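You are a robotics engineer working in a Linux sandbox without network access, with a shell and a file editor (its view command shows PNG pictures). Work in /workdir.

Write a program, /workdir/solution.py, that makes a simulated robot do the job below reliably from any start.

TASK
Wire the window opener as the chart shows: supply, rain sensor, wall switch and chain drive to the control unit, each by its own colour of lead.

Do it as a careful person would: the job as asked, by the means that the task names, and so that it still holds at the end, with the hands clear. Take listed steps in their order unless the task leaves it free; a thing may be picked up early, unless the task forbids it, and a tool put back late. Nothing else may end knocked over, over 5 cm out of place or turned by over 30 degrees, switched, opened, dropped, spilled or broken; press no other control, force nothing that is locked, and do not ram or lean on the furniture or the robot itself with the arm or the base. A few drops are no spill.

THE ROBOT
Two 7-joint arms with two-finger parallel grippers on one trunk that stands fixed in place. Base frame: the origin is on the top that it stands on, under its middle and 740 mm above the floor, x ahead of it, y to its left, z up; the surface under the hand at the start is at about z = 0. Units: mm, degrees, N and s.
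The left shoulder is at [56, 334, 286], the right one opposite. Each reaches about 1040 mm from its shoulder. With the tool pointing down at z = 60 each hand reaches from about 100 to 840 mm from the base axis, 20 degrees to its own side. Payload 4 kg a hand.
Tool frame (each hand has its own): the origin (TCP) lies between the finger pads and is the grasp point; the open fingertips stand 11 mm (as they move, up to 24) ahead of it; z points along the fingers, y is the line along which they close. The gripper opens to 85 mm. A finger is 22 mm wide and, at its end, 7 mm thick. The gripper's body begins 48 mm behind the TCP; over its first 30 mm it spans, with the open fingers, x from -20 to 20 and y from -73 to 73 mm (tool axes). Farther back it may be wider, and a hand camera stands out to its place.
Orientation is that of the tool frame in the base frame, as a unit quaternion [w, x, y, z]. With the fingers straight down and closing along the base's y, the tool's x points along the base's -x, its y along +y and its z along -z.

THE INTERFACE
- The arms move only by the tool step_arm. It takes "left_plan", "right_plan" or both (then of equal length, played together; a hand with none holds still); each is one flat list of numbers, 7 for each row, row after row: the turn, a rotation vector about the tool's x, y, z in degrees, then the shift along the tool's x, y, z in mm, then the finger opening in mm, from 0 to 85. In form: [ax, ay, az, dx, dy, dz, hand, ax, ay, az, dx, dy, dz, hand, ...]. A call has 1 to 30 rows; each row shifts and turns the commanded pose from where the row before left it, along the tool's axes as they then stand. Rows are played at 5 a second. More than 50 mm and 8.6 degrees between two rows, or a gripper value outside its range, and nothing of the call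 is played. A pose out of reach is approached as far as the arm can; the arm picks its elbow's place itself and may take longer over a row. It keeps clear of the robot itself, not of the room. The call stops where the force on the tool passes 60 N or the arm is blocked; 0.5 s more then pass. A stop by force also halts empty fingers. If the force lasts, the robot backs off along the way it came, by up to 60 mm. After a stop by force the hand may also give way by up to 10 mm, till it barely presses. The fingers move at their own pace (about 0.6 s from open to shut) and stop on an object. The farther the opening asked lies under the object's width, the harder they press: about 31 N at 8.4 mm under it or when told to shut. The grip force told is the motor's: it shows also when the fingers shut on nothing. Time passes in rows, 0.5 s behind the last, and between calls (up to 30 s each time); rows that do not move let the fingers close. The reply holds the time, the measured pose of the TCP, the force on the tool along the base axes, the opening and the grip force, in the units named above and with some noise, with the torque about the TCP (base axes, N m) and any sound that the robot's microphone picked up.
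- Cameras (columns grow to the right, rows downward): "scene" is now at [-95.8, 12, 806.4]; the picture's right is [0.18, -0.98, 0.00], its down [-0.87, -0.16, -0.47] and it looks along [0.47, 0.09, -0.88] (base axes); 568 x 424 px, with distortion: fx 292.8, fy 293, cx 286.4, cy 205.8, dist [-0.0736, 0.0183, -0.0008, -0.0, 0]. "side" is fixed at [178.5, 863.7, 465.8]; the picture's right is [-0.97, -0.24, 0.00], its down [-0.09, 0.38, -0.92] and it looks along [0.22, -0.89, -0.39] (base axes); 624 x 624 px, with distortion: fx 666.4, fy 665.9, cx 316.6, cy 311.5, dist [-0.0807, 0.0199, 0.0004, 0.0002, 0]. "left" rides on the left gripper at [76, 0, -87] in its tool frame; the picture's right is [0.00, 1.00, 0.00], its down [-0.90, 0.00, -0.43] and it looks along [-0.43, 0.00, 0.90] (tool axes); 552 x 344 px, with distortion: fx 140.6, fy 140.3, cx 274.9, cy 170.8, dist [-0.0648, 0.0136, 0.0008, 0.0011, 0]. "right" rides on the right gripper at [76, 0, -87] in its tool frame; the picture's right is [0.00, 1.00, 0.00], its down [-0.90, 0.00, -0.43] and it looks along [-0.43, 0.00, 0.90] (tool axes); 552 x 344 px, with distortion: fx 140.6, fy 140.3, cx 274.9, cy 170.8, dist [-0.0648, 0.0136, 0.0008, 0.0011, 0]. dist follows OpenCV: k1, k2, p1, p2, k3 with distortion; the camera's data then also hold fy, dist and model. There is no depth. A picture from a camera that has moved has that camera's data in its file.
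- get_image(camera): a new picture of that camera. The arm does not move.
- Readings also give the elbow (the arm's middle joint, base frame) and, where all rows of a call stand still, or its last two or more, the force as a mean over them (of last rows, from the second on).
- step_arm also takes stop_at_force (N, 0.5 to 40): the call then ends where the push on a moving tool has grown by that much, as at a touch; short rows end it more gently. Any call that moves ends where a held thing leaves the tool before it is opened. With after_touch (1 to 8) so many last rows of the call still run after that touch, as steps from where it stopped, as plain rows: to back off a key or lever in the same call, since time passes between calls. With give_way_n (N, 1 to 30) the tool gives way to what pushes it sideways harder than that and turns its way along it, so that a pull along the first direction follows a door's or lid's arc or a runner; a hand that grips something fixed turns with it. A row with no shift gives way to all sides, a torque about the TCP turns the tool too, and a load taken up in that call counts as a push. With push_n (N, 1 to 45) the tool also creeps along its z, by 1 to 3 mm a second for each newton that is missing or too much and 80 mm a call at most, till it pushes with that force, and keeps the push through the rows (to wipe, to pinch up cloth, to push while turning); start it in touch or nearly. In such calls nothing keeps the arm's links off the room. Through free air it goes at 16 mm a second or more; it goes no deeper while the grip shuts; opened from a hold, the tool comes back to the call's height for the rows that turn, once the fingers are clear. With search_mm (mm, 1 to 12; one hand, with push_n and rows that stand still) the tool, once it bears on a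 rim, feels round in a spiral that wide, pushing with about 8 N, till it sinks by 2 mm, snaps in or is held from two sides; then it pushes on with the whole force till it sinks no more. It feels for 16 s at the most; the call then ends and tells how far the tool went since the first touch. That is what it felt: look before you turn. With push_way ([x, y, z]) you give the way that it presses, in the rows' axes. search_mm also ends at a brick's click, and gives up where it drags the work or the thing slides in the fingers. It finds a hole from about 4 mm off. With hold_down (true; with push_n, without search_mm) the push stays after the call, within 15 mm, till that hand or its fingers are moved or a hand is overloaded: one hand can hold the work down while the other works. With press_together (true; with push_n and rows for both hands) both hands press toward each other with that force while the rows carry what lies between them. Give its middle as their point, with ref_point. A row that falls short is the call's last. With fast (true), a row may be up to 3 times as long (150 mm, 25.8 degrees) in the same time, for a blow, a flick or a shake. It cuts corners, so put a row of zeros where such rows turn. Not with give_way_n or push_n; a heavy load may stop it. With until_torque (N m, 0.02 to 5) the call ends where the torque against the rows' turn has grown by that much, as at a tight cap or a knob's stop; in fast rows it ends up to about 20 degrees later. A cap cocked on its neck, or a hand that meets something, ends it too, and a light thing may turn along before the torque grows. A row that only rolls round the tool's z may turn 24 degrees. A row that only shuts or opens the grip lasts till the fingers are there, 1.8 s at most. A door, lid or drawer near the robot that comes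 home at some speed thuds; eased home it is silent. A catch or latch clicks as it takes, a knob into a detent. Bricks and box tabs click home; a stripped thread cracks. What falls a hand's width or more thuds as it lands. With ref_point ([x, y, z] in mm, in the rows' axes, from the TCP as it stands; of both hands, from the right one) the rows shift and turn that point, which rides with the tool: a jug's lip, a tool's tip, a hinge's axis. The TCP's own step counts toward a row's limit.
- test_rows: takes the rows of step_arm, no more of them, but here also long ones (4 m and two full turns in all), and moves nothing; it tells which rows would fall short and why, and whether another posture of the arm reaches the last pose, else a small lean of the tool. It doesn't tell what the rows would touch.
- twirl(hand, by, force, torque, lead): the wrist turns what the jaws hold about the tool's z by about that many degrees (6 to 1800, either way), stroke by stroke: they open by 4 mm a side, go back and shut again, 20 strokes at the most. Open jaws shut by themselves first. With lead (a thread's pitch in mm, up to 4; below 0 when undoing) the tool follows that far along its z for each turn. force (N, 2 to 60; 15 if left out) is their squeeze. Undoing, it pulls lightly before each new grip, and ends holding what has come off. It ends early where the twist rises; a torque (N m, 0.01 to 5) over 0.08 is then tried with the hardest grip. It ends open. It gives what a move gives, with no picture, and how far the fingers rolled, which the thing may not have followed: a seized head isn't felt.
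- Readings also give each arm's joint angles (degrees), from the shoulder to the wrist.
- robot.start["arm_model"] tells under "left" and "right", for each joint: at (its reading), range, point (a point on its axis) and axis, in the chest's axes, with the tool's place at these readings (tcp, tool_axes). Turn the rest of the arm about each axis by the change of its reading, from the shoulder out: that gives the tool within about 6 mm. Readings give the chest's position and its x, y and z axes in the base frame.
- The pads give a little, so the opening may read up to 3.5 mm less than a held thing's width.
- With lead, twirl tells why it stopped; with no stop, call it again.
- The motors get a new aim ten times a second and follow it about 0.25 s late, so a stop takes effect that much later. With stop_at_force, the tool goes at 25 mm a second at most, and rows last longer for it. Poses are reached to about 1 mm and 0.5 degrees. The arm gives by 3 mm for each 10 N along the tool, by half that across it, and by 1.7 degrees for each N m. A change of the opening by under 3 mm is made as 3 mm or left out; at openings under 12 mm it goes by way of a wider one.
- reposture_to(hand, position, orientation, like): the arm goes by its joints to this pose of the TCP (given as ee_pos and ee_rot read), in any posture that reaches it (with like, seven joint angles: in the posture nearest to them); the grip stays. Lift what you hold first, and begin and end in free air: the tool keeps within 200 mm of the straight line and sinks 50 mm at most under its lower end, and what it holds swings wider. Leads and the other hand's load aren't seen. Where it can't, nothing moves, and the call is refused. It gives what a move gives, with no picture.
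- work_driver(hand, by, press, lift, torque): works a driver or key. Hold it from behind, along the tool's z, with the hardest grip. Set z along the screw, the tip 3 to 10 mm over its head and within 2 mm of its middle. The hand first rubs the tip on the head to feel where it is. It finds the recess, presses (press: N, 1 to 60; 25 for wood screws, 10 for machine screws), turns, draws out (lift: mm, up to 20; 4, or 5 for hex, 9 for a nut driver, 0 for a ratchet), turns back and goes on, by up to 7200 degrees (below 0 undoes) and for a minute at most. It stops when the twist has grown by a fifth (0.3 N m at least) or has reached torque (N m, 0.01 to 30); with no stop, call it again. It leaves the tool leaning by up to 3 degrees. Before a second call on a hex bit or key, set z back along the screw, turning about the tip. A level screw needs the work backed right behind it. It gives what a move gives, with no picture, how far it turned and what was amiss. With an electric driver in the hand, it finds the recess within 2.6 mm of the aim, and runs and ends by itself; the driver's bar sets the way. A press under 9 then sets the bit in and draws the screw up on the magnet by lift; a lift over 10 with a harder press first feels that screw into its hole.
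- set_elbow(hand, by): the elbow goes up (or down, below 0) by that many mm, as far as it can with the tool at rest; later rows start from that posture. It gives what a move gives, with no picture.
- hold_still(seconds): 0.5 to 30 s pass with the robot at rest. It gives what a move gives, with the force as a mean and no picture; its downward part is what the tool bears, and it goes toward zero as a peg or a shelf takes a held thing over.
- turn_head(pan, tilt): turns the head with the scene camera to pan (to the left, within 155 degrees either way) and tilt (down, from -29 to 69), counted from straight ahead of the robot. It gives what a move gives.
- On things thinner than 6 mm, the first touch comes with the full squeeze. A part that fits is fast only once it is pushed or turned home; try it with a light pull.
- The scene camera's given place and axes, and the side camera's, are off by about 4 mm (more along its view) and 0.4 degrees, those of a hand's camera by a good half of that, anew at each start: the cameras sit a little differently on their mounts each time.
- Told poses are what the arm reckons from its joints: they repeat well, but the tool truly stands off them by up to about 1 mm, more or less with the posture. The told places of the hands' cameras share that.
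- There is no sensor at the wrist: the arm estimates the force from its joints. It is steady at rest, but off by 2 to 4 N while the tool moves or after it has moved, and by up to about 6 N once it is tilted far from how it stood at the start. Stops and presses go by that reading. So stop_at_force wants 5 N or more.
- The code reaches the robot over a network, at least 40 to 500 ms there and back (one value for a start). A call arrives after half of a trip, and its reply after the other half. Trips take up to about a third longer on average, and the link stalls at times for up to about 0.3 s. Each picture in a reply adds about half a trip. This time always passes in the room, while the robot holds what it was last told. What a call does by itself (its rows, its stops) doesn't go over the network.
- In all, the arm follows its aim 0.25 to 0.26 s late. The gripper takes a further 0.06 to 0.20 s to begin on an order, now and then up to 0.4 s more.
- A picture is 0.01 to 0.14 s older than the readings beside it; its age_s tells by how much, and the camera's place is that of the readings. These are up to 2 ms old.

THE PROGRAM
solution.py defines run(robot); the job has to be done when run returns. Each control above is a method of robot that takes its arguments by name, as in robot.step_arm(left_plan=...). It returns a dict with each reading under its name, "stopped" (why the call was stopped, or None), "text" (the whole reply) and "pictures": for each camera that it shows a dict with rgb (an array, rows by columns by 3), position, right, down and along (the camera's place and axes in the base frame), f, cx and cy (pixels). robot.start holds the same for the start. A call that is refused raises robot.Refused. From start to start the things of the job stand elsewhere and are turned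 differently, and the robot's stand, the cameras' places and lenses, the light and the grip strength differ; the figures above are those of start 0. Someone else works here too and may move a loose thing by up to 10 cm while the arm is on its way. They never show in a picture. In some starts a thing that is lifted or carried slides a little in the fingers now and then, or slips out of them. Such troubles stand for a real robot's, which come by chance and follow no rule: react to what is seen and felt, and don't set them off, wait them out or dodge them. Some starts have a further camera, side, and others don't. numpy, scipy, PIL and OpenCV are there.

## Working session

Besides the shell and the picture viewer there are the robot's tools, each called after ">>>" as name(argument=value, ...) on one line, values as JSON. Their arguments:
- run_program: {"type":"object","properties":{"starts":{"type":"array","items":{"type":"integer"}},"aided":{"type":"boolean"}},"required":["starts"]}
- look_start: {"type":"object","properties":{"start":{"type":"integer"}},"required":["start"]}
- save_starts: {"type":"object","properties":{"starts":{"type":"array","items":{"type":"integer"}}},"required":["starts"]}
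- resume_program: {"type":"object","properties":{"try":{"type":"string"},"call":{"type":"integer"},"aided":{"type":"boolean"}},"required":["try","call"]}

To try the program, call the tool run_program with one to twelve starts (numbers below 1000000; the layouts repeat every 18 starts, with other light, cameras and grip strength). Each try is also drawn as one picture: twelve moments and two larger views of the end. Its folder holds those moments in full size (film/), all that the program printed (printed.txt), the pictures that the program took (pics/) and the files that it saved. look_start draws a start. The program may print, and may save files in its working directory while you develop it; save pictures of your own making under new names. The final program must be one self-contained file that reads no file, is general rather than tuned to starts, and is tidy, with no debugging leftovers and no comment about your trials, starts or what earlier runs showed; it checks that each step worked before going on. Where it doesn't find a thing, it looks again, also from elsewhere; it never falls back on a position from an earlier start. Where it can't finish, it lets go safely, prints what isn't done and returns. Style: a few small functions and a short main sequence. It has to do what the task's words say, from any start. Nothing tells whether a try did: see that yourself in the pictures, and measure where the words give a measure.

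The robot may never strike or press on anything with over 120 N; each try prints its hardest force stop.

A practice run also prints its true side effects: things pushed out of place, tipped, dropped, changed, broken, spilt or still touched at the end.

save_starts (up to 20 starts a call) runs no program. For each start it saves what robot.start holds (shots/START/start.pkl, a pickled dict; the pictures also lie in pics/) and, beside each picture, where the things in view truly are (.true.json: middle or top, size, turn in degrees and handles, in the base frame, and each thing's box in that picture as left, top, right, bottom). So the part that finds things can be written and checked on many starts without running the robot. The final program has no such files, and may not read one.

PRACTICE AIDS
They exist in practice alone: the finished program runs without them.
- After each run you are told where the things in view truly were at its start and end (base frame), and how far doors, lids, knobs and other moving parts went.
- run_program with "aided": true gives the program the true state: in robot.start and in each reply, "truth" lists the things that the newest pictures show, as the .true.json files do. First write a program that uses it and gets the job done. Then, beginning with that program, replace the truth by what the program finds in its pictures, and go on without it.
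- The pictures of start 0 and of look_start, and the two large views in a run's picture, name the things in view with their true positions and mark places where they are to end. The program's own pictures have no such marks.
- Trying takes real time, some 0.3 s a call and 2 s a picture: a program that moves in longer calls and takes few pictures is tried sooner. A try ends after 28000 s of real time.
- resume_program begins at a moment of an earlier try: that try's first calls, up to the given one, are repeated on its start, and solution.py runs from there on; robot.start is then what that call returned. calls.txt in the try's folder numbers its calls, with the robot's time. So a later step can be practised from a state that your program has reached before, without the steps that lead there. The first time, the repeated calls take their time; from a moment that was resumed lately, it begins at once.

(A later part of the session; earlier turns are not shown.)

```bash
cd /workdir/dev; ls; cat main.py
```

```text
build.sh
hook.py
hv.py
main.py
p1.py
p2.py
p3.py
rows.pkl
sm.py
t1.py
t2.py
t3.py
t4.py
t5.py
t6.py
"""Wires the window opener: each device to the control unit, by the lead that the chart gives it.

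Lengths are in mm, angles in degrees. A place is (x, y, yaw) on the table. A pose is
(x, y, z, yaw, roll, tilt) of a hand: at zero angles its fingers point down and its camera is ahead.
"""
from collections import Counter, namedtuple
from itertools import product

import cv2
import numpy as np
from scipy.optimize import least_squares
from scipy.spatial.transform import Rotation

# The devices are screwed down in one row. Its frame has the origin under the middle of the control
# unit's socket face, x into that face and y to the left. A box is its low and its high corner.
DEVICES = [((0, 245, 0), (105, 325, 73)),       # supply
           ((0, 140, 0), (76, 200, 72)),        # rain sensor
           ((0, -96, 0), (120, 96, 92)),        # control unit
           ((0, -198, 0), (66, -132, 74)),      # wall switch
           ((0, -418, 0), (42, -236, 69))]      # chain drive
CHAIN = ((0, -395, 0), (42, -350, 115))
CHART = ((150, -210, 0), (300, 210, 410))
MAST = ((-70, -55, 0), (75, 55, 250))           # in the base frame
PLUG = ((-14, -7.5, -7.5), (14, 7.5, 7.5))      # its body; the pin points along x

Socket = namedtuple('Socket', 'name colour y pin')
SOCKETS = [Socket('rain sensor', 'blue', 170, 14), Socket('RAIN', 'blue', 24, 14),
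           Socket('wall switch', 'yellow', -165, 14), Socket('SWITCH', 'yellow', -24, 14),
           Socket('supply', 'red', 285, 10), Socket('POWER', 'red', 72, 10),
           Socket('chain drive', 'black', -270, 10), Socket('MOTOR', 'black', -72, 10)]
SOCKET_Z, LYING_Z, TRAVEL_Z = 38, 7.5, 135
FINGERTIP, WRIST = 24, 310                      # ahead of and behind the TCP
GIVE = .5                                       # mm that the arm yields for each newton of a push

# A hold on a plug: how far ahead of its middle, the hand's angles to it, the fingers' opening
# beforehand, and how far ahead of the TCP the plug's axis lies.
Grip = namedtuple('Grip', 'along flip roll tilt opening depth')


class Setback(Exception):
    """A step that didn't work and can be tried anew."""


# ---------------------------------------------------------------- geometry

def grid(*axes):
    return np.stack(np.meshgrid(*axes, indexing='ij'), -1).reshape(-1, len(axes)).astype(float)


def filling(box, counts=(2, 2, 2), inset=0):
    return grid(*[np.linspace(low + inset, high - inset, n) for low, high, n in zip(*box, counts)])


def wrap(angle):
    return (angle + 180) % 360 - 180


def placed(places, points):
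    """Takes points from the frame of a place, or of many places, to the base frame."""
    x, y, yaw = np.moveaxis(np.asarray(places, float)[..., None], -2, 0)
    u, v, z = np.reshape(points, (-1, 3)).T
    c, s = np.cos(np.radians(yaw)), np.sin(np.radians(yaw))
    return np.stack([x + c * u - s * v, y + s * u + c * v, z + 0 * x], -1)


def within(place, points):
    """Takes points from the base frame to the frame of a place."""
    return placed((0, 0, -place[2]), np.subtract(points, (place[0], place[1], 0)))


def place_from(frame, place):
    return np.r_[placed(frame, (place[0], place[1], 0))[0, :2], place[2] + frame[2]]


def place_within(frame, place):
    return np.r_[within(frame, (place[0], place[1], 0))[0, :2], wrap(place[2] - frame[2])]


def axes(pose):
    return Rotation.from_euler('ZXY', (pose[3], pose[4], -pose[5]), degrees=True).as_matrix() * (1, -1, -1)


def at_height(pose, z):
    return np.r_[pose[:2], z, pose[3:]]


def outline(pose, opening):
    """Points on the outside of the gripper."""
    h = opening / 2
    tiers = [(11, h + 7, FINGERTIP), (11, h + 8, -10), (20, h + 14, -18), (14, h + 33, -22),
             (14, h / 2 + 52, -43), (20, 30, -48), (14, 70, -65), (40, 40, -80)]
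    points = np.array([(x * i, y * j, z) for x, y, z in tiers for i in (-1, 0, 1) for j in (-1, -.5, 0, .5, 1)])
    return pose[:3] + points @ axes(pose).T


def holding(grip, place, z):
    """The hand's pose when the plug that it holds is at this place and height."""
    pose = np.r_[placed(place, (grip.along, 0, z))[0], place[2] + grip.flip, grip.roll, grip.tilt]
    pose[:3] -= grip.depth * axes(pose)[:, 2]
    return pose


def low_grip(along, flip, roll, tilt, opening):
    """The grip on a lying plug that has the fingertips just clear of the table."""
    x, y, z = np.abs(axes((0, 0, 0, 0, roll, tilt))[2])
    lowest = 1.5 + 11 * x + (opening / 2 + 7) * y
    return Grip(along, flip, roll, tilt, opening, FINGERTIP + (LYING_Z - lowest) / -z)


# ---------------------------------------------------------------- seeing

def ramp(value, low, high):
    return np.clip((value - low) / (high - low), 0, 1).astype(np.float32)


class View:
    """A picture and its camera; mount corrects the camera's place and axes."""

    def __init__(self, picture, mount=np.zeros(6)):
        self.picture, self.mount = picture, mount
        self.rgb = np.asarray(picture['rgb'], np.float32)

    def project(self, points):
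        p = self.picture
        local = (points - p['position']) @ np.stack([p['right'], p['down'], p['along']], 1) - self.mount[:3]
        local = local @ Rotation.from_rotvec(self.mount[3:], degrees=True).as_matrix()
        x, y = np.moveaxis(np.clip(local[..., :2] / np.maximum(local[..., 2:], 1), -4, 4), -1, 0)
        k1, k2, p1, p2, k3 = p['dist']
        r = x * x + y * y
        gain = 1 + r * (k1 + r * (k2 + r * k3))
        return np.stack([p['cx'] + p['f'] * (x * gain + 2 * p1 * x * y + p2 * (r + 2 * x * x)),
                         p['cy'] + p['fy'] * (y * gain + 2 * p2 * x * y + p1 * (r + 2 * y * y))], -1)

    def sample(self, image, points):
        return cv2.remap(image, self.project(points).astype(np.float32), None, cv2.INTER_LINEAR)

    def blank(self, image, points):
        """Clears the part of an image that a convex thing covers."""
        hull = cv2.convexHull(np.rint(self.project(points)).astype(np.int32))
        cv2.fillConvexPoly(image, hull, 0)
        cv2.polylines(image, [hull], True, 0, 2)

    def colours(self, table):
        """Red, green, blue and brightness, relative to the table's at the given points."""
        seen = self.sample(self.rgb, table[None])[0]
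        seen = seen[seen.sum(1) >= np.median(seen.sum(1)[seen.sum(1) > 0])]
        relative = self.rgb / np.median(seen, 0)
        return *np.moveaxis(relative, -1, 0), relative.max(-1) + .02


def score(view, parts, places):
    """How well a model matches at each place. Its parts are (image, points, weight)."""
    return np.concatenate([
        sum(weight * view.sample(image, placed(some, points)).mean(1) for image, points, weight in parts)
        for some in np.array_split(places, 1 + len(places) // 10000)])


def refine(view, parts, place, step):
    for scale in (1, 1, .5, .25, .12):
        places = place + grid(*[range(-2, 3)] * 3) * step * scale
        scores = score(view, parts, places)
        place = places[scores.argmax()]
    return place, scores.max()


def find_row(view):
    """The place of the row of devices, told by their colours and edges, or None."""
    r, g, b, bright = view.colours(grid(range(150, 500, 10), range(-250, 250, 10), [0]))
    dark = 1 - ramp(bright, .3, .6)
    blue = ramp((np.maximum(g, b) - r) / bright, .25, .5) * (1 - dark)
    table = (1 - ramp(np.abs(b - r) / bright, .06, .18)) * (1 - dark)
    grey = (1 - table) * (1 - dark) * (1 - blue)
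    supply, sensor, *others = [filling(box, (3, 3, 2), 4) for box in DEVICES]
    parts = [(dark, supply, 1), (blue, sensor, 1), (grey, np.vstack(others), 1),
             (table, grid([-12, -60], range(-400, 330, 45), [0]), 1)]
    places = grid(range(250, 800, 25), range(-350, 350, 25), range(-120, 121, 8))
    fits = [refine(view, parts, place, (8, 8, 2)) for place in places[np.argsort(-score(view, parts, places))[:8]]]
    row, quality = max(fits, key=lambda fit: fit[1])
    slopes = np.gradient(cv2.GaussianBlur(np.log(view.rgb + 20), (0, 0), 1), axis=(0, 1))
    rims = np.vstack([filling(((x0, y0, top), (x1, y1, top)), counts)
                      for (x0, y0, _), (x1, y1, top) in DEVICES for counts in ((2, 14, 1), (10, 2, 1))])
    parts.append((np.sqrt(np.hypot(*slopes).mean(-1)), rims, 20))
    return refine(view, parts, row, (4, 4, .8))[0] if quality > 2.8 else None


def dark_dots(view):
    """The pixels of small dark spots that have a brighter ring all round."""
    grey = cv2.GaussianBlur(np.log(view.rgb.mean(-1) + 20), (0, 0), .8)
    ring = cv2.circle(np.zeros((11, 11), np.uint8), (5, 5), 5, 1)
    depth = cv2.erode(grey, ring) - grey
    alone = depth > .6 * (cv2.dilate(grey, ring) - grey)
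    dots = []
    for y, x in np.argwhere(alone & (depth > .07) & (depth == cv2.dilate(depth, np.ones((5, 5))))):
        patch = cv2.getRectSubPix(grey, (7, 7), (float(x), float(y)))
        m = cv2.moments(np.maximum(grey[y, x] + .6 * depth[y, x] - patch, 0))
        dots.append((x - 3 + m['m10'] / m['m00'], y - 3 + m['m01'] / m['m00']))
    return np.array(dots or [(0, 0)])


def fit_sockets(views, row):
    """Fits the row's place and a hand camera's mount to the holes; also counts the holes that fit."""
    holes = [(0, socket.y, SOCKET_Z) for socket in SOCKETS]
    dots = [dark_dots(view) for view in views]

    def misses(place, mount):
        out = []
        for view, seen in zip(views, dots):
            view.mount = mount
            pixels = view.project(placed(place, holes))
            out.append(pixels - seen[np.linalg.norm(pixels[..., None, :] - seen, axis=-1).argmin(-1)])
        return np.concatenate(out, -2)

    places = row + grid(range(-24, 25, 3), range(-24, 25, 3), [-1, 0, 1])
    fit = np.r_[places[np.exp(-(misses(places, np.zeros(6)) ** 2).sum(-1) / 60).sum(-1).argmax()], np.zeros(6)]
    for gate in (12, 3, 1.2):
        near = np.linalg.norm(misses(fit[:3], fit[3:]), axis=-1) < gate
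        fit = least_squares(lambda x: np.r_[misses(x[:3], x[3:])[near].ravel(), .1 * x[3:6], x[6:]],
                            fit, loss='soft_l1', f_scale=.5).x
    return fit[:3], fit[3:], near.sum()


def lead_maps(view, row, hidden):
    """For each colour of lead, an image of how much each pixel has of it."""
    r, g, b, bright = view.colours(placed(row, grid(range(-300, -20, 10), range(-300, 300, 10), [0])))
    ground = np.minimum(cv2.morphologyEx(bright, cv2.MORPH_CLOSE, np.ones((31, 31))), 1)
    tints = {'red': r - np.maximum(g, b), 'blue': b - np.maximum(r, g), 'yellow': np.minimum(r, g) - b}
    maps = {colour: ramp(tint / np.maximum(bright, .4), .1, .55) for colour, tint in tints.items()}
    maps['black'] = ramp(1 - bright / ground, .25, .75) * (1 - np.maximum.reduce(list(maps.values())))
    for image, points in product(maps.values(), hidden):
        view.blank(image, points)
    return {colour: cv2.GaussianBlur(image, (0, 0), .6) for colour, image in maps.items()}


def find_plugs(view, image, spots):
    """The places of up to two plugs that lie about these spots, in an image of their colour."""
    image = image.copy()
    body = filling(PLUG, (6, 4, 3), 1.5) + (0, 0, LYING_Z)
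    beside = np.vstack([grid([-10, 0, 10], [-17, 17], [LYING_Z]), grid([-26], [-11, 11], [LYING_Z])])
    parts = [(image, body, 1), (image, grid(range(-30, -14, 3), [0], [LYING_Z]), .4),
             (image, grid([21, 25], [-4, 0, 4], [LYING_Z]), -.3), (image, beside, -.5)]
    found = []
    for _ in range(2):
        spots = spots[view.sample(image, spots[:, None] + grid([-4, 4], [-4, 4], [LYING_Z])).mean(1) > .3]
        if not len(spots):
            break
        places = (spots[:, None] + grid([0], [0], range(0, 360, 20))).reshape(-1, 3)
        place, quality = refine(view, parts, places[score(view, parts, places).argmax()], (2, 2, 6))
        if quality < .65:
            break
        found.append((place, quality))
        view.blank(image, placed(place, body))
    return found


# ---------------------------------------------------------------- moving

class Arm:
    """One arm: its latest readings, its moves and its own measure of where the row is."""

    def __init__(self, robot, name):
        self.robot, self.name = robot, name
        self.shoulder = np.add(robot.start['arm_model'][name]['point'][1], robot.start['chest position'])
        self.row, self.mount, self.home = None, np.zeros(6), None
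        self.read(robot.start)
        self.opening = min(85, self.gap)

    def read(self, reply):
        w, x, y, z = reply[self.name + '_ee_rot']
        turn = Rotation.from_matrix(Rotation.from_quat((x, y, z, w)).as_matrix() * (1, -1, -1))
        self.pose = np.r_[reply[self.name + '_ee_pos'], turn.as_euler('ZXY', degrees=True) * (1, 1, -1)]
        self.force, self.gap = np.array(reply[self.name + '_ft_force']), reply[self.name + '_finger_gap']
        self.joints = np.array(reply[self.name + '_joint angles'])
        self.snapped = 'snap' in reply['text']
        return not reply['stopped']

    def play(self, rows, **options):
        """Plays rows; tells whether they ran to their end."""
        return all(self.read(self.robot.step_arm(**{self.name + '_plan': np.ravel(rows[i:i + 30]).tolist()}, **options))
                   for i in range(0, len(rows), 30))

    def reach(self, pose):
        """The wrist's distance from the shoulder and its bearing from there."""
        line = pose[:3] - WRIST * axes(pose)[:, 2] - self.shoulder
        return np.linalg.norm(line), np.degrees(np.arctan2(line[1], line[0]))

    def reaches(self, pose):
        distance, bearing = self.reach(pose)
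        return 272 < distance < 705 and abs(wrap(pose[3] - bearing)) < 150

    def unwound(self, pose):
        """The same pose, with the yaw counted so that the wrist's roll stays within its range."""
        bearing = self.reach(pose)[1]
        return np.r_[pose[:3], bearing + wrap(pose[3] - bearing), pose[4:]]

    def rows(self, start, end, step):
        count = 1 + int(max(np.linalg.norm((end - start)[:3]) / step, np.linalg.norm((end - start)[3:]) / 7))
        poses = np.linspace(start, end, count + 1)
        return [[*Rotation.from_matrix(axes(a).T @ axes(b)).as_rotvec(degrees=True), *(b - a)[:3] @ axes(a), self.opening]
                for a, b in zip(poses, poses[1:])]

    def shift(self, by, step=40, **options):
        return self.play(self.rows(self.pose, self.pose + np.r_[by, 0, 0, 0], step), **options)

    def move(self, pose, step=40, **options):
        return self.play(self.rows(self.unwound(self.pose), self.unwound(pose), step), **options)

    def pause(self):
        self.play([[0] * 6 + [self.opening]])

    def settle(self, pose, step=40):
        """Moves to a pose and trims the hand onto it."""
        for _ in range(3):
            self.move(pose, step)
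            self.pause()
            error = np.abs(np.r_[pose[:3] - self.pose[:3], wrap(pose[3:] - self.pose[3:])]).max()
            if error < .8:
                return
        if error > 2.5:
            raise Setback('the hand did not get to its pose')

    def fingers(self, opening):
        self.opening = opening
        self.play([[0] * 6 + [opening]] * 2)

    def rise(self):
        if self.pose[2] < TRAVEL_Z - 5:
            self.shift((0, 0, TRAVEL_Z - self.pose[2]), 20)

    def park(self):
        """Goes to its home above and beside the work, with the elbow up and the wrist mid-range."""
        self.rise()
        self.move(self.home)
        if abs(self.joints[2]) > 45 or self.joints[1] < -20 or abs(self.joints[6]) > 60:
            self.reposture()

    def reposture(self):
        x, y, z, w = Rotation.from_matrix(axes(self.home)).as_quat()
        try:
            self.read(self.robot.reposture_to(hand=self.name, position=self.home[:3].tolist(), orientation=[w, x, y, z],
                                              like=[-np.sign(self.shoulder[1]) * self.home[3], 12, 0, 75, 0, 95, 0]))
        except self.robot.Refused:
            self.move(self.home)

    def look(self):
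        return View(self.robot.get_image(camera=self.name)['pictures'][self.name], self.mount)


# ---------------------------------------------------------------- the job

class Bench:
    """The row of devices, the arms that can work at it and the sockets that have their plugs."""

    def __init__(self, robot):
        self.robot, self.seated = robot, set()
        self.hands = [Arm(robot, 'left'), Arm(robot, 'right')]
        self.row = self.locate_row()
        self.arms = [arm for arm in self.hands if within(self.row, arm.shoulder)[0, 0] < 0]

    def look(self):
        return View(self.robot.get_image(camera='scene')['pictures']['scene'])

    def locate_row(self):
        row = find_row(View(self.robot.start['pictures']['scene']))
        for pan, tilt in product((0, 25, -25), (58, 45)):
            if row is not None:
                break
            self.robot.turn_head(pan=pan, tilt=tilt)
            row = find_row(self.look())
        if row is None:
            raise Setback('the devices were not found')
        return row

    def clear_view(self):
        """Takes both hands home, turns the head to the work and finds the row in that view."""
        for arm in self.hands:
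            outward = np.sign(arm.shoulder[1])
            homes = [np.r_[placed((*arm.shoulder[:2], yaw), (380, 0, 430))[0], yaw, 0, 0] for yaw in (22 * outward, -22 * outward)]
            arm.home = next((home for home in homes if within(self.row, home[:3])[0, 0] < CHART[0][0]), homes[0])
            arm.opening = 30
            arm.shift((0, 0, max(0, 380 - arm.pose[2])))
            arm.shift(arm.home[:3] - arm.pose[:3])
            if arm in self.arms:
                arm.reposture()
        x, y, _ = placed(self.row, (-120, 0, 0))[0]
        self.robot.turn_head(pan=float(np.degrees(np.arctan2(y, x + 100))), tilt=60)
        row = find_row(self.look())
        self.row = self.row if row is None else row

    def survey(self, arm):
        """Measures the row with a hand's camera, from opposite sides so that its mount's error shows."""
        views = []
        for x, z in ((-105, 70), (-125, 55)):
            for turn in (80, -80):
                for y in np.sign(turn) * np.array([140, 0, -140]) - 20:
                    pose = np.r_[placed(self.row, (x, y, z))[0], self.row[2] + turn, 0, 15]
                    if arm.reaches(pose):
                        if arm.pose[2] > TRAVEL_Z:
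                            arm.move(at_height(pose, TRAVEL_Z))
                        arm.move(pose)
                        arm.pause()
                        views.append(arm.look())
            row, mount, holes = fit_sockets(views, self.row)
            if holes >= 10:
                arm.row, arm.mount = row, mount
                break
        arm.park()

    def boxes(self):
        plugs = [((-42, s.y - 7.5, SOCKET_Z - 7.5), (0, s.y + 7.5, SOCKET_Z + 7.5)) for s in self.seated]
        return DEVICES + [CHAIN] + plugs

    def maps(self, view, row):
        hidden = [placed(row, filling(box, inset=-3)) for box in self.boxes()] + [filling(MAST)]
        return lead_maps(view, row, hidden + [outline(arm.pose, arm.opening) for arm in self.hands])

    def fits(self, arm, pose, opening):
        """Whether the arm reaches a pose and can come down to it with room round the gripper."""
        if not arm.reaches(pose):
            return False
        points = outline(pose, opening)
        for boxes, local in ((self.boxes() + [CHART], within(arm.row, points)), ([MAST], points)):
            low, high = np.moveaxis(boxes, 1, 0)[:, :, None]
            if np.all((local < high + 3) & (local > (low - 3) * (1, 1, 0) - (0, 0, 99)), -1).any():
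                return False
        return True

    def at_socket(self, arm, grip, socket, short=0):
        """The hand's pose with the held plug's body so far short of the socket's face."""
        return holding(grip, place_from(arm.row, (PLUG[0][0] - short, socket.y, 0)), SOCKET_Z)

    def socket_grip(self, arm, grip, socket):
        """The grip, rolled about the pin so that it can push the plug home, or None."""
        if not -8 <= grip.along <= 0:
            return None
        for roll in (0, 12, -12, 24, -24):
            rolled = grip._replace(roll=roll)
            if (self.fits(arm, self.at_socket(arm, rolled, socket), 26)
                    and arm.reaches(self.at_socket(arm, rolled, socket, 40))):
                return rolled

    def direct(self, arm, grip, socket):
        return abs(grip.roll) <= 8 and self.socket_grip(arm, grip, socket) is not None

    def plan(self, arms, plug, socket, clutter):
        """The arm and the grip for a plug (placed in the row's frame), best one that goes straight on to the socket."""
        options = []
        for arm, (cost, grip) in product(arms, GRIPS):
            side = .004 * arm.reach(self.at_socket(arm, grip, socket))[0]
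            options.append((cost + side + clutter(grip), arm, grip))
        options.sort(key=lambda option: option[0])
        fallback = None
        for cost, arm, grip in options:
            if fallback and cost > fallback[0] + 12:
                break
            if self.fits(arm, holding(grip, place_from(arm.row, plug), LYING_Z), grip.opening):
                if self.direct(arm, grip, socket):
                    return arm, grip
                fallback = fallback or (cost, arm, grip)
        if not fallback:
            raise Setback('no hand can get at the plug')
        return fallback[1:]

    def free_spot(self, arm, grip, near, socket, crowding):
        """A place close by to lay the held plug on, from where a hand can take it on to the socket."""
        spots = [(x, y, near[2] * turn) for x in (-110, -150, -200) for y in near[1] + np.arange(-240, 241, 40)
                 for turn in (1, .6, .3, 0)]
        spots.sort(key=lambda spot: np.linalg.norm((spot - near) * (1, 1, .7)) + 600 * crowding(spot))
        for spot, roll in product(spots, (0, grip.roll)):
            pose = holding(grip._replace(roll=roll), place_from(arm.row, spot), LYING_Z)
            if self.fits(arm, pose, 40) and any(
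                    self.fits(other, holding(plain, place_from(other.row, spot), LYING_Z), 50) and self.direct(other, plain, socket)
                    for other, plain in product(self.arms, PLAIN_GRIPS)):
                return pose
        return holding(grip, place_from(arm.row, (min(near[0], -110), near[1], near[2])), LYING_Z)

    def inspect(self, arm, grip, plug, colour):
        """Looks at a plug from above; returns its place in the row's frame, the view and what lies about."""
        for _ in range(3):
            over = at_height(holding(grip._replace(roll=0), place_from(arm.row, plug), LYING_Z), TRAVEL_Z)
            over[:2] = placed(over[[0, 1, 3]], (-30, 0, 0))[0, :2]
            arm.move(over)
            arm.pause()
            view = arm.look()
            maps = self.maps(view, arm.row)
            spots = grid(range(-130, 131, 3), range(-130, 131, 3), [0]) + (plug[0], plug[1], 0)
            found = [place_within(arm.row, place) for place, _ in find_plugs(view, maps[colour], placed(arm.row, spots[spots[:, 0] < 0]))]
            if not found:
                break
            expected, plug = plug, min(found, key=lambda place: np.linalg.norm((place - plug)[:2]))
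            if np.linalg.norm((plug - expected)[:2]) < 25:
                return plug, view, sum(maps.values())
        raise Setback('the plug is not where it was seen')

    def pick(self, arm, grip, plug):
        """Takes a lying plug and lifts it; returns the grip as it turned out."""
        pose = holding(grip, place_from(arm.row, plug), LYING_Z)
        arm.opening = grip.opening
        arm.settle(at_height(pose, TRAVEL_Z - 15))
        arm.settle(at_height(pose, pose[2] + 24), 15)
        if not arm.move(pose, 2, stop_at_force=8):
            arm.shift((0, 0, 2))
        if arm.pose[2] - pose[2] > 7:
            raise Setback('the fingers came down on something')
        arm.fingers(0)
        grip = grip._replace(depth=(LYING_Z - arm.pose[2]) / axes(arm.pose)[2, 2])
        arm.shift((0, 0, 55), 8)
        if arm.gap < 2:
            raise Setback('the plug was missed')
        return grip

    def lay(self, arm, pose):
        arm.move(at_height(pose, pose[2] + 30), 12, stop_at_force=15)
        arm.move(at_height(pose, pose[2] + 1), 3, stop_at_force=8)

    def push(self, arm, by, step=1, **options):
        return arm.shift(placed((0, 0, arm.row[2]), (by, 0, 0))[0], step, **options)

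    def insert(self, arm, grip, socket):
        """Carries the held plug to its socket and pushes it in till it snaps home."""
        ready, home = self.at_socket(arm, grip, socket, socket.pin + 5), self.at_socket(arm, grip, socket)
        before = self.at_socket(arm, grip, socket, socket.pin + 25)
        if not arm.move(at_height(before, before[2] + 25), 12, stop_at_force=15):
            raise Setback('the lead is caught')
        arm.move(before, 10)
        if not 13 < arm.gap < 17:
            raise Setback('the plug is not held squarely')
        arm.settle(ready, 10)
        ahead, rest = placed((0, 0, arm.row[2]), (1, 0, 0))[0], arm.force

        def short():
            return (home - arm.pose)[:3] @ ahead

        def load():
            return (rest - arm.force) @ ahead

        self.push(arm, socket.pin + 10, stop_at_force=12)
        if not arm.snapped and short() > socket.pin / 2 + 3:
            arm.play([[0] * 6 + [0]] * 5, push_n=14, search_mm=6, push_way=(ahead @ axes(arm.pose)).tolist())
        for _ in range(12):
            if arm.snapped or load() > 46 or short() > socket.pin - 1 or short() < -6:
                break
            self.push(arm, 4)
        snapped = arm.snapped
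        self.push(arm, -GIVE * max(load(), 0), 3)
        if not snapped:
            self.push(arm, -socket.pin - 20, 3)
            raise Setback('the plug did not snap in')
        self.seated.add(socket)

    def connect(self, socket, plug, view, image):
        """One attempt at a socket: takes the plug there, or to where it can be taken better."""
        def crowding(spot):
            return view.sample(image, placed(place_from(self.row, spot), grid(range(-24, 25, 6), range(-24, 25, 6), [4]))[None]).mean()

        arm, grip = self.plan(self.arms, plug, socket, lambda grip: 0)
        try:
            plug, close, things = self.inspect(arm, grip, plug, socket.colour)

            def clutter(grip):
                sides = np.arange(12, grip.opening / 2 + 9, 2)
                points = grid(np.arange(-12, 13, 3) + grip.along, np.r_[sides, -sides], [4])
                return 60 * close.sample(things, placed(place_from(arm.row, plug), points)[None]).mean()

            _, grip = self.plan([arm], plug, socket, clutter)
            grip = self.pick(arm, grip, plug)
            if self.direct(arm, grip, socket) and 13 < arm.gap < 17:
                grip = self.socket_grip(arm, grip, socket)
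                try:
                    self.insert(arm, grip, socket)
                except Setback:
                    if arm.gap > 2:
                        self.lay(arm, self.free_spot(arm, grip, np.array([-110, socket.y, 0]), socket, crowding))
                    raise
            else:
                self.lay(arm, self.free_spot(arm, grip, plug, socket, crowding))
        finally:
            if arm.opening == 0:
                arm.fingers(26)
            arm.park()

    def loose_plugs(self):
        view = self.look()
        maps = self.maps(view, self.row)
        spots = placed(self.row, grid(range(-380, -5, 4), range(-440, 440, 4), [0]))
        plugs = {colour: [place_within(self.row, place) for place, _ in find_plugs(view, image, spots)][:2 - sum(s.colour == colour for s in self.seated)] for colour, image in maps.items()}
        return plugs, view, sum(maps.values())


GRIPS = sorted(((abs(along + 4) / 3 + flip / 60 + abs(roll) / 2.5 + abs(tilt - (-12 if flip else 12)) / 6 + (30 - opening) / 4,
                 low_grip(along, flip, roll, tilt, opening))
                for along, flip, roll, tilt, opening in product(
                    (-4, -8, 0, 8, -16), (0, 180), (0, 8, -8, 16, -16, 24, -24, 32, -32), (12, 22, 32, 0, -12, -22, -32), (30, 24))),
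               key=lambda entry: entry[0])
PLAIN_GRIPS = [low_grip(-4, 0, 0, tilt, 30) for tilt in (12, 22)]


def run(robot):
    bench = Bench(robot)
    bench.clear_view()
    for arm in bench.arms:
        bench.survey(arm)
    bench.arms = [arm for arm in bench.arms if arm.row is not None]
    tries = Counter()
    for _ in range(24):
        plugs, view, image = bench.loose_plugs()
        todo = [s for s in SOCKETS if s not in bench.seated and plugs[s.colour] and tries[s] < 5]
        if not todo:
            break
        socket = todo[0]
        tries[socket] += 1
        try:
            bench.connect(socket, max(plugs[socket.colour], key=lambda plug: plug[0]), view, image)
        except Setback as setback:
            print(f'{socket.name}: {setback}')
    for socket in SOCKETS:
        if socket not in bench.seated:
            print(f'not done: the {socket.colour} lead is not plugged into {socket.name}')
```

```bash
cd /workdir/dev; cat hook.py; cat build.sh; cat sm.py; cat hv.py; ls /workdir/runs | tail -20
```

```text
# ======== practice-only logging
import traceback as _tb
np.set_printoptions(precision=1, suppress=True, linewidth=220)
_st = {'n': 0, 'truth': [], 'bench': None}
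def _fmt(v):
    if isinstance(v, Arm): return v.name
    if isinstance(v, Socket): return v.name
    if isinstance(v, Grip): return 'G(%g,%g,r%g,t%g,o%g,d%.1f)' % v
    if isinstance(v, (tuple, list)): return '(' + ','.join(_fmt(x) for x in v) + ')'
    if isinstance(v, dict): return '{' + ','.join(k + ':' + _fmt(x) for k, x in v.items()) + '}'
    if isinstance(v, np.ndarray): return str(v) if v.size < 10 else '.'
    if isinstance(v, (int, float, str, np.number, np.bool_)) or v is None: return str(v)
    return '.'
def _trace(owner, name):
    f = getattr(owner, name) if owner else globals()[name]
    def g(*a, **k):
        out = f(*a, **k)
        print(' '.join(f'# {name} {_fmt(a[1:] if owner else a)} -> {_fmt(out)}'.split()).replace('[ ', '['))
        return out
    setattr(owner, name, g) if owner else globals().__setitem__(name, g)
for _n in ('plan', 'free_spot', 'inspect', 'pick', 'loose_plugs', 'insert'):
    if hasattr(Bench, _n): _trace(Bench, _n)
for _n in ('find_row', 'fit_sockets', 'held_plug'):
    if _n in globals(): _trace(None, _n)
class _Proxy:
    def __init__(s, r): s._r = r; s.start = r.start; s.Refused = r.Refused
    def __getattr__(s, name):
        f = getattr(s._r, name)
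        def g(**k):
            r = f(**k); _st['n'] += 1
            h = k.get('hand') or next((x[:-5] for x in k if x.endswith('_plan')), None)
            line = f"  {_st['n']} t{r.get('t', 0):.0f} {name[:5]}"
            if h:
                w, x, y, z = r[h + '_ee_rot']
                e = Rotation.from_matrix(Rotation.from_quat((x, y, z, w)).as_matrix() * (1, -1, -1)).as_euler('ZXY', degrees=True) * (1, 1, -1)
                line += f" {h[0]} n{len(k.get(h + '_plan', [])) // 7} {np.r_[r[h + '_ee_pos'], e]} F{np.array(r[h + '_ft_force']).round().astype(int)} g{r[h + '_finger_gap']}"
                if name != 'step_arm' or r[h + '_ee_pos'][2] > 400: line += f" j{np.array(r[h + '_joint angles']).round().astype(int)}"
                P = [t['centre'] for t in r.get('truth', []) if 'plug' in t['name']]
                if P and r[h + '_finger_gap'] < 22:
                    L = (np.array(P) - r[h + '_ee_pos']) @ Rotation.from_quat((x, y, z, w)).as_matrix()
                    line += ' in' + str(L[np.linalg.norm(L - (0, 0, 20), axis=1).argmin()])
                line += ' ' + ','.join(f'{a}' for a in k if not a.endswith('_plan') and a not in ('hand', 'position', 'orientation', 'like'))
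                ex = [l for l in r['text'].split('\n') if not l.startswith(('left_', 'right_', 'chest', 'head', 't:', 'left joints', 'right joints'))]
                if ex: line += ' ' + ' / '.join(l.split('; the commanded')[0].replace('the force on the tool changed by as much as was asked', 'force').replace(' hand)', ')') for l in ex)
            else:
                line += ' ' + str(k.get('camera', ''))
                if 'truth' in r and k.get('camera') == 'scene': line += ' ' + ' '.join(t['name'][:3] + str([round(c) for c in t['centre']]) for t in r['truth'] if 'plug' in t['name'])
            print(' '.join(line.split()).replace('[ ', '['))
            return r
        return g
_run = run
def run(robot):
    try: _run(_Proxy(robot))
    except Exception: print(_tb.format_exc())
#!/bin/bash
cd /workdir/dev; cat main.py hook.py > ../solution.py; python3 -c "
import sys; sys.path.insert(0,'/workdir'); import solution"
import sys,re,glob,os
import numpy as np
def arr(s): return np.array([float(x) for x in s.split()])
for pat in sys.argv[1:]:
  for d in sorted(glob.glob('/workdir/runs/'+pat)):
    print('==',os.path.basename(d))
    L=open(d+'/log.txt' if os.path.exists(d+'/log.txt') else d+'/printed.txt').read().split('\n')
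    cur=None
    def flush():
        global cur
        if cur:
            ins=cur['in']; s=f"{cur['n']:>4} {cur['plan']}"
            if ins:
                A=np.array([i for i,g in ins if g>2]).reshape(-1,3)
                if len(A): s+=f" in{A[0].round().astype(int)} mv{np.abs(A-A[0]).max():.0f}"
                s+=f" g{ins[0][1]:.1f}/{ins[-1][1]:.1f} F{cur['F']}"
            print(s,' '.join(cur['ev']))
        cur=None
    n=0
    for l in L:
        m=re.match(r'(\d+) t',l)
        if m: n=m[1]
        if l.startswith('# loose'): flush(); cur={'n':n,'plan':'','in':[],'ev':[],'F':0}
        elif l.startswith('# fit_s'): print('   ',l.split('->')[1])
        if not cur: continue
        if l.startswith('# plan'):
            m=re.search(r'(\[[^\]]*\]),([a-zA-Z ]+),.*-> \((\w)\w+,(?:\[[^\]]*\],)?G\(([^)]*),d',l)
            if m: cur['plan']=f"{m[2][:6]:6} {m[3]} {arr(m[1][1:-1]).round().astype(int)} {m[4]}"
        elif l.startswith('# free'): cur['ev'].append('lay')
        elif l.startswith('# held'): cur['ev'].append('held'+l.split('->')[1])
        elif l and not l.startswith('#') and not re.match(r'\d+ t',l): cur['ev'].append('<'+l[:150]+'>')
        m=re.search(r' g([\d.]+)(?: in\[([^\]]*)\])?',l)
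        if m and float(m[1])<20:
            cur['in'].append((arr(m[2]) if m[2] else np.zeros(3),float(m[1])))
            cur['F']=max(cur['F'],int(np.linalg.norm(arr(re.search(r'F\[([^\]]*)\]',l)[1]))))
        if 'search_mm' in l: cur['ev'].append('search')
        if 'heard' in l: cur['ev'].append(re.search(r'heard: (\w+)',l)[1])
        if 'stopped' in l and 'force' not in l.split('stopped')[1] and 'search_mm' not in l: cur['ev'].append('!'+l.split('stopped')[1][:70])
    flush()
"""hv.py run:n:x,y ... : the n-th picture taken (by log order), rectified about x,y"""
import sys,glob,re,os; sys.path.insert(0,'/workdir/tmp')
from lib import *
tiles=[]
for spec in sys.argv[1:]:
    d,n,c=spec.split(':'); c=np.array([float(x) for x in c.split(',')]+[7.5])
    d=glob.glob(f'/workdir/runs/{d}')[0]
    log=open(d+'/log.txt' if os.path.exists(d+'/log.txt') else d+'/printed.txt').read().split('\n')
    calls=[int(l.split()[0]) for l in log if re.match(r'\d+ t0 get_i',l)]
    fs=[f for f in sorted(glob.glob(d+'/pics/*.png')) if not os.path.basename(f).startswith('000')]
    f=fs[calls.index(int(n))]; print(f,len(fs),len(calls))
    tiles.append(rect(loadpic(f),c+[80,80,0],[0,-.4,0],[-.4,0,0],400,400))
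while len(tiles)%4 and len(tiles)>4: tiles.append(tiles[0]*0)
cv2.imwrite('/workdir/tmp/c.png',np.vstack([np.hstack(tiles[k:k+4]) for k in range(0,len(tiles),4)])[...,::-1])
003_start0
004_start0
005_start0
006_start0
007_start5
008_start12
009_start14
009_start3
009_start5
009_start8
```

```bash
cd /workdir/dev; python3 sm.py '009_start8' '009_start14' '009_start5' '009_start3' | cut -c1-200; nproc; ls /workdir/runs/009_start8
```

```text
== 009_start8
     ([439.4 15.1 0. ],[-1.9 0.4 1.6 0.2 -0.3 -0.3],14)
     ([440. 15.4 0. ],[-2.5 0.1 -0.5 -0. -0.2 -0.2],14)
  53 rain s l [-108   -2  -96] -4,0,r0,t12,o30 in[ 6  0 21] mv1 g15.3/14.8 F15 snap
  76 RAIN   l [-151   50  -88] -4,0,r0,t12,o30 in[ 6  0 21] mv1 g15.3/14.8 F13 snap
 100 wall s r [ -28 -178  102] -4,0,r-24,t32,o30 g0.0/0.0 F2 <wall switch: the plug was missed>
 115 wall s r [ -25 -171  104] 8,0,r-24,t-12,o30 g0.0/0.0 F7 ! in row 3 (right): the held thing left the tool <wall switch: the plug was missed>
 130 wall s r [ -19 -174   99] -4,0,r-32,t-12,o30 g0.0/0.0 F4 <wall switch: the plug was missed>
 148 wall s l [ -14 -174   96] 8,180,r32,t22,o24 g0.0/0.0 F3 <wall switch: the plug was missed>
 162 wall s r [ -76 -188   99] -4,0,r0,t12,o30 in[ 6  0 22] mv1 g14.8/14.8 F11 snap
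 183 supply r [-183  151  -82] -8,180,r0,t-12,o30 <supply: the fingers came down on something>
 195 supply r [-182  151  -82] -4,180,r0,t-12,o30 <supply: the fingers came down on something>
 209 supply r [-183  152  -82] -8,180,r0,t-12,o30 <supply: the fingers came down on something>
 221 supply r [-183  152  -83] -8,180,r0,t-12,o30 <supply: the fingers came down on something>
 233 supply r [-180  152  -84] -8,180,r0,t-12,o30 <supply: the fingers came down on something>
 245 POWER  r [-182  152  -86] -8,180,r0,t-12,o30 <POWER: the fingers came down on something>
 257 POWER  r [-182  151  -84] -8,180,r0,t-12,o30 <POWER: the fingers came down on something>
 269 POWER  r [-182  151  -84] -8,180,r0,t-12,o30 <POWER: the fingers came down on something>
 281 POWER  r [-181  151  -85] -8,180,r0,t-12,o30 <POWER: the fingers came down on something>
 293 POWER  r [-180  152  -85] -4,180,r0,t-12,o30 <POWER: the fingers came down on something>
 306 chain  r [-193  -67   92] -4,0,r0,t12,o30 in[ 4  0 21] mv1 g14.8/14.8 F21 snap
 330 MOTOR  r [-240  -72   88] -4,0,r8,t12,o30 in[ 4  0 24] mv1 g16.0/15.3 F11 snap
 351  <not done: the yellow lead is not plugged into SWITCH> <not done: the red lead is not plugged into supply> <not done: the red lead is not plugged into POWER>
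== 009_start14
     ([439.5 15.3 0.1],[-0.7 1.3 -3. -0.1 -0.2 -0.3],17)
     ([439.9 14.9 0. ],[-1.4 1.4 -2.8 0.1 0.1 -0.2],17)
  53 rain s r [-36 168 -78] -4,0,r16,t12,o30 in[ 5  1 27] mv1 g16.3/16.3 F2 lay
  69 rain s l [-84 152 -50] -4,0,r0,t12,o30 <rain sensor: the fingers came down on something>
  81 rain s l [-84 152 -50] -4,0,r0,t12,o30 <rain sensor: the fingers came down on something>
  93 rain s l [-85 152 -50] -4,0,r0,t12,o30 <rain sensor: the fingers came down on something>
 107 rain s l [-85 152 -50] -4,0,r0,t12,o30 <rain sensor: the fingers came down on something>
 121 RAIN   l [-84 151 -50] -4,0,r0,t12,o30 <RAIN: the fingers came down on something>
 135 RAIN   l [-84 151 -50] -4,0,r0,t12,o30 <RAIN: the fingers came down on something>
 147 RAIN   l [-84 151 -50] -4,0,r0,t12,o30 <RAIN: the fingers came down on something>
 159 RAIN   l [-85 152 -50] -4,0,r0,t12,o30 <RAIN: the fingers came down on something>
 171 RAIN   l [-85 152 -50] -4,0,r0,t12,o30 <RAIN: the fingers came down on something>
 185 wall s r [ -31 -168   78] -16,0,r-16,t12,o24 in[17 -1 28] mv1 g16.1/16.1 F3 lay
 201 wall s r [ -80 -156   62] -4,0,r0,t12,o30 in[ 7  0 21] mv1 g15.2/15.2 F21 snap
 227 SWITCH r [-108  -72   85] -4,0,r0,t12,o30 in[ 7  0 21] mv2 g14.7/15.2 F23 snap
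 255 supply r [-159  161  -77] -4,0,r0,t12,o30 in[ 4  0 21] mv1 g14.7/15.2 F24 snap
 280 POWER  r [-206  151  -78] -4,180,r0,t-12,o30 in[-4 -1 21] mv1 g15.2/15.2 F25 snap
 305 chain  r [-166  -40   94] -4,0,r0,t12,o30 in[ 5  0 21] mv1 g14.7/14.7 F21 snap
 329 MOTOR  r [-214  -46   84] -4,0,r0,t12,o30 in[ 4 -1 20] mv1 g14.7/15.2 F21 snap
 354  <not done: the blue lead is not plugged into rain sensor> <not done: the blue lead is not plugged into RAIN>
== 009_start5
     ([534.6 89.9 90.1],[0.6 -0.5 -1.5 -0.1 0. -0.3],15)
  27 rain s r [-70   4 -89] -4,0,r8,t12,o30 in[ 6  0 25] mv1 g15.1/15.1 F4 snap
  47 RAIN   r [-124   48  -55] -4,0,r0,t12,o30 in[ 5 -1 21] mv2 g14.9/14.9 F20 snap
  73 wall s r [ -91 -103  108] -4,180,r0,t0,o30 in[-8  0 18] mv1 g14.9/14.9 F2 lay
  91 wall s r [-108  -64   99] -4,180,r0,t-12,o30 in[-7  0 21] mv1 g14.9/15.1 F17 snap
 117 SWITCH r [-150  -99   91] -4,180,r8,t-12,o30 in[-7  0 24] mv1 g15.7/15.1 F16 snap
 141 supply r [-216  130  -53] -4,0,r0,t12,o30 in[ 4  0 22] mv6 g15.1/15.7 F9 ! in row 14 (right): the held thing left the tool lay <supply: the lead is caught>
 159 supply r [-254  101  -64] -4,0,r0,t12,o30 in[ 3 -1 21] mv1 g14.9/14.9 F17 snap
 182 POWER  r [-111  197  -72] -4,0,r0,t12,o30 in[ 7 -1 21] mv2 g15.7/15.1 F22 search snap
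 207 chain  r [-218  -55  104] -4,180,r0,t-12,o30 in[-5  0 20] mv1 g15.1/15.1 F24 search snap
 233 MOTOR  r [-264  -71   97] -4,180,r0,t-12,o30 in[-5  0 21] mv1 g14.9/15.1 F21 search snap
 258  
== 009_start3
     ([439.3 16.8 0.1],[0. 1.3 1.6 0.2 -0.1 -0.1],16)
     ([439.9 14.4 -0. ],[2.5 4. 1. -0. -0. -0. ],15)
  53 rain s l [-84  12 -96] -4,0,r0,t12,o30 in[ 7  0 20] mv2 g14.9/15.1 F17 snap
  77 RAIN   l [-130   63  -84] -4,0,r0,t12,o30 in[ 6  0 22] mv2 g15.1/14.9 F18 snap
 102 wall s r [ -48 -146  103] -4,0,r-8,t0,o30 in[ 6  0 20] mv1 g14.9/15.1 F14 snap
 127 SWITCH r [ -98 -149  102] -4,0,r0,t12,o30 in[ 6  0 22] mv1 g14.9/15.1 F14 snap
 151 supply l [-217   77 -102] -4,0,r-8,t12,o30 in[ 4 -1 24] mv2 g15.6/15.1 F21 snap
 179 POWER  r [-264   90  -95] -4,180,r0,t-12,o30 in[-4  0 21] mv1 g14.9/15.1 F18 snap
 203 chain  l [-222 -184  114] -8,180,r0,t-12,o24 in[-9  0 22] mv2 g14.9/14.9 F3 search snap
 224 MOTOR  r [-227 -148  113] -8,0,r8,t12,o30 in[ 9  1 25] mv1 g15.6/15.1 F15 snap
 250  
2
calls.txt
film
film.png
pics
printed.txt
solution.py
```

```bash
cd /workdir; cat tmp/lib.py; ls shots | tr '\n' ' '; ls shots/8 shots/8/pics
```

```text
import pickle, json, numpy as np, cv2
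def load(i): return pickle.load(open(f'/workdir/shots/{i}/start.pkl','rb'))
def loadpic(path):
    p=json.load(open(path.replace('.png','.json')))
    p={k:(np.array(v,float) if isinstance(v,list) else v) for k,v in p.items()}
    p['rgb']=cv2.imread(path)[...,::-1].copy(); return p
def project(p,X):
    X=np.asarray(X,float)-p['position']
    z=X@p['along']; x=X@p['right']/z; y=X@p['down']/z
    k1,k2,p1,p2,k3=p['dist']; r=x*x+y*y; g=1+k1*r+k2*r*r+k3*r**3
    xd=x*g+2*p1*x*y+p2*(r+2*x*x); yd=y*g+p1*(r+2*y*y)+2*p2*x*y
    return np.stack([p['f']*xd+p['cx'],p['fy']*yd+p['cy']],-1)
def ray(p,uv):
    K=np.array([[p['f'],0,p['cx']],[0,p['fy'],p['cy']],[0,0,1]])
    q=cv2.undistortPointsIter(np.asarray(uv,float).reshape(-1,1,2),K,np.array(p['dist'],float),None,None,(3,50,1e-9)).reshape(-1,2)
    d=q[:,:1]*p['right']+q[:,1:]*p['down']+p['along']
    return d/np.linalg.norm(d,axis=1,keepdims=True)
def rect(p,o,a,b,w,h,interp=cv2.INTER_CUBIC):
    u,v=np.meshgrid(np.arange(w),np.arange(h))
    X=np.asarray(o,float)+u[...,None]*np.asarray(a,float)+v[...,None]*np.asarray(b,float)
    m=project(p,X).astype(np.float32)
    return cv2.remap(p['rgb'],m[...,0],m[...,1],interp)
0 1 10 11 12 13 14 15 16 17 18 19 2 20 21 22 23 24 25 26 27 28 29 3 30 31 32 33 34 35 4 41 5 59 6 7 8 9 shots/8:
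pics
start.pkl

shots/8/pics:
000_left.json
000_left.png
000_left.true.json
000_right.json
000_right.png
000_right.true.json
000_scene.json
000_scene.png
000_scene.true.json
000_side.json
000_side.png
000_side.true.json
```

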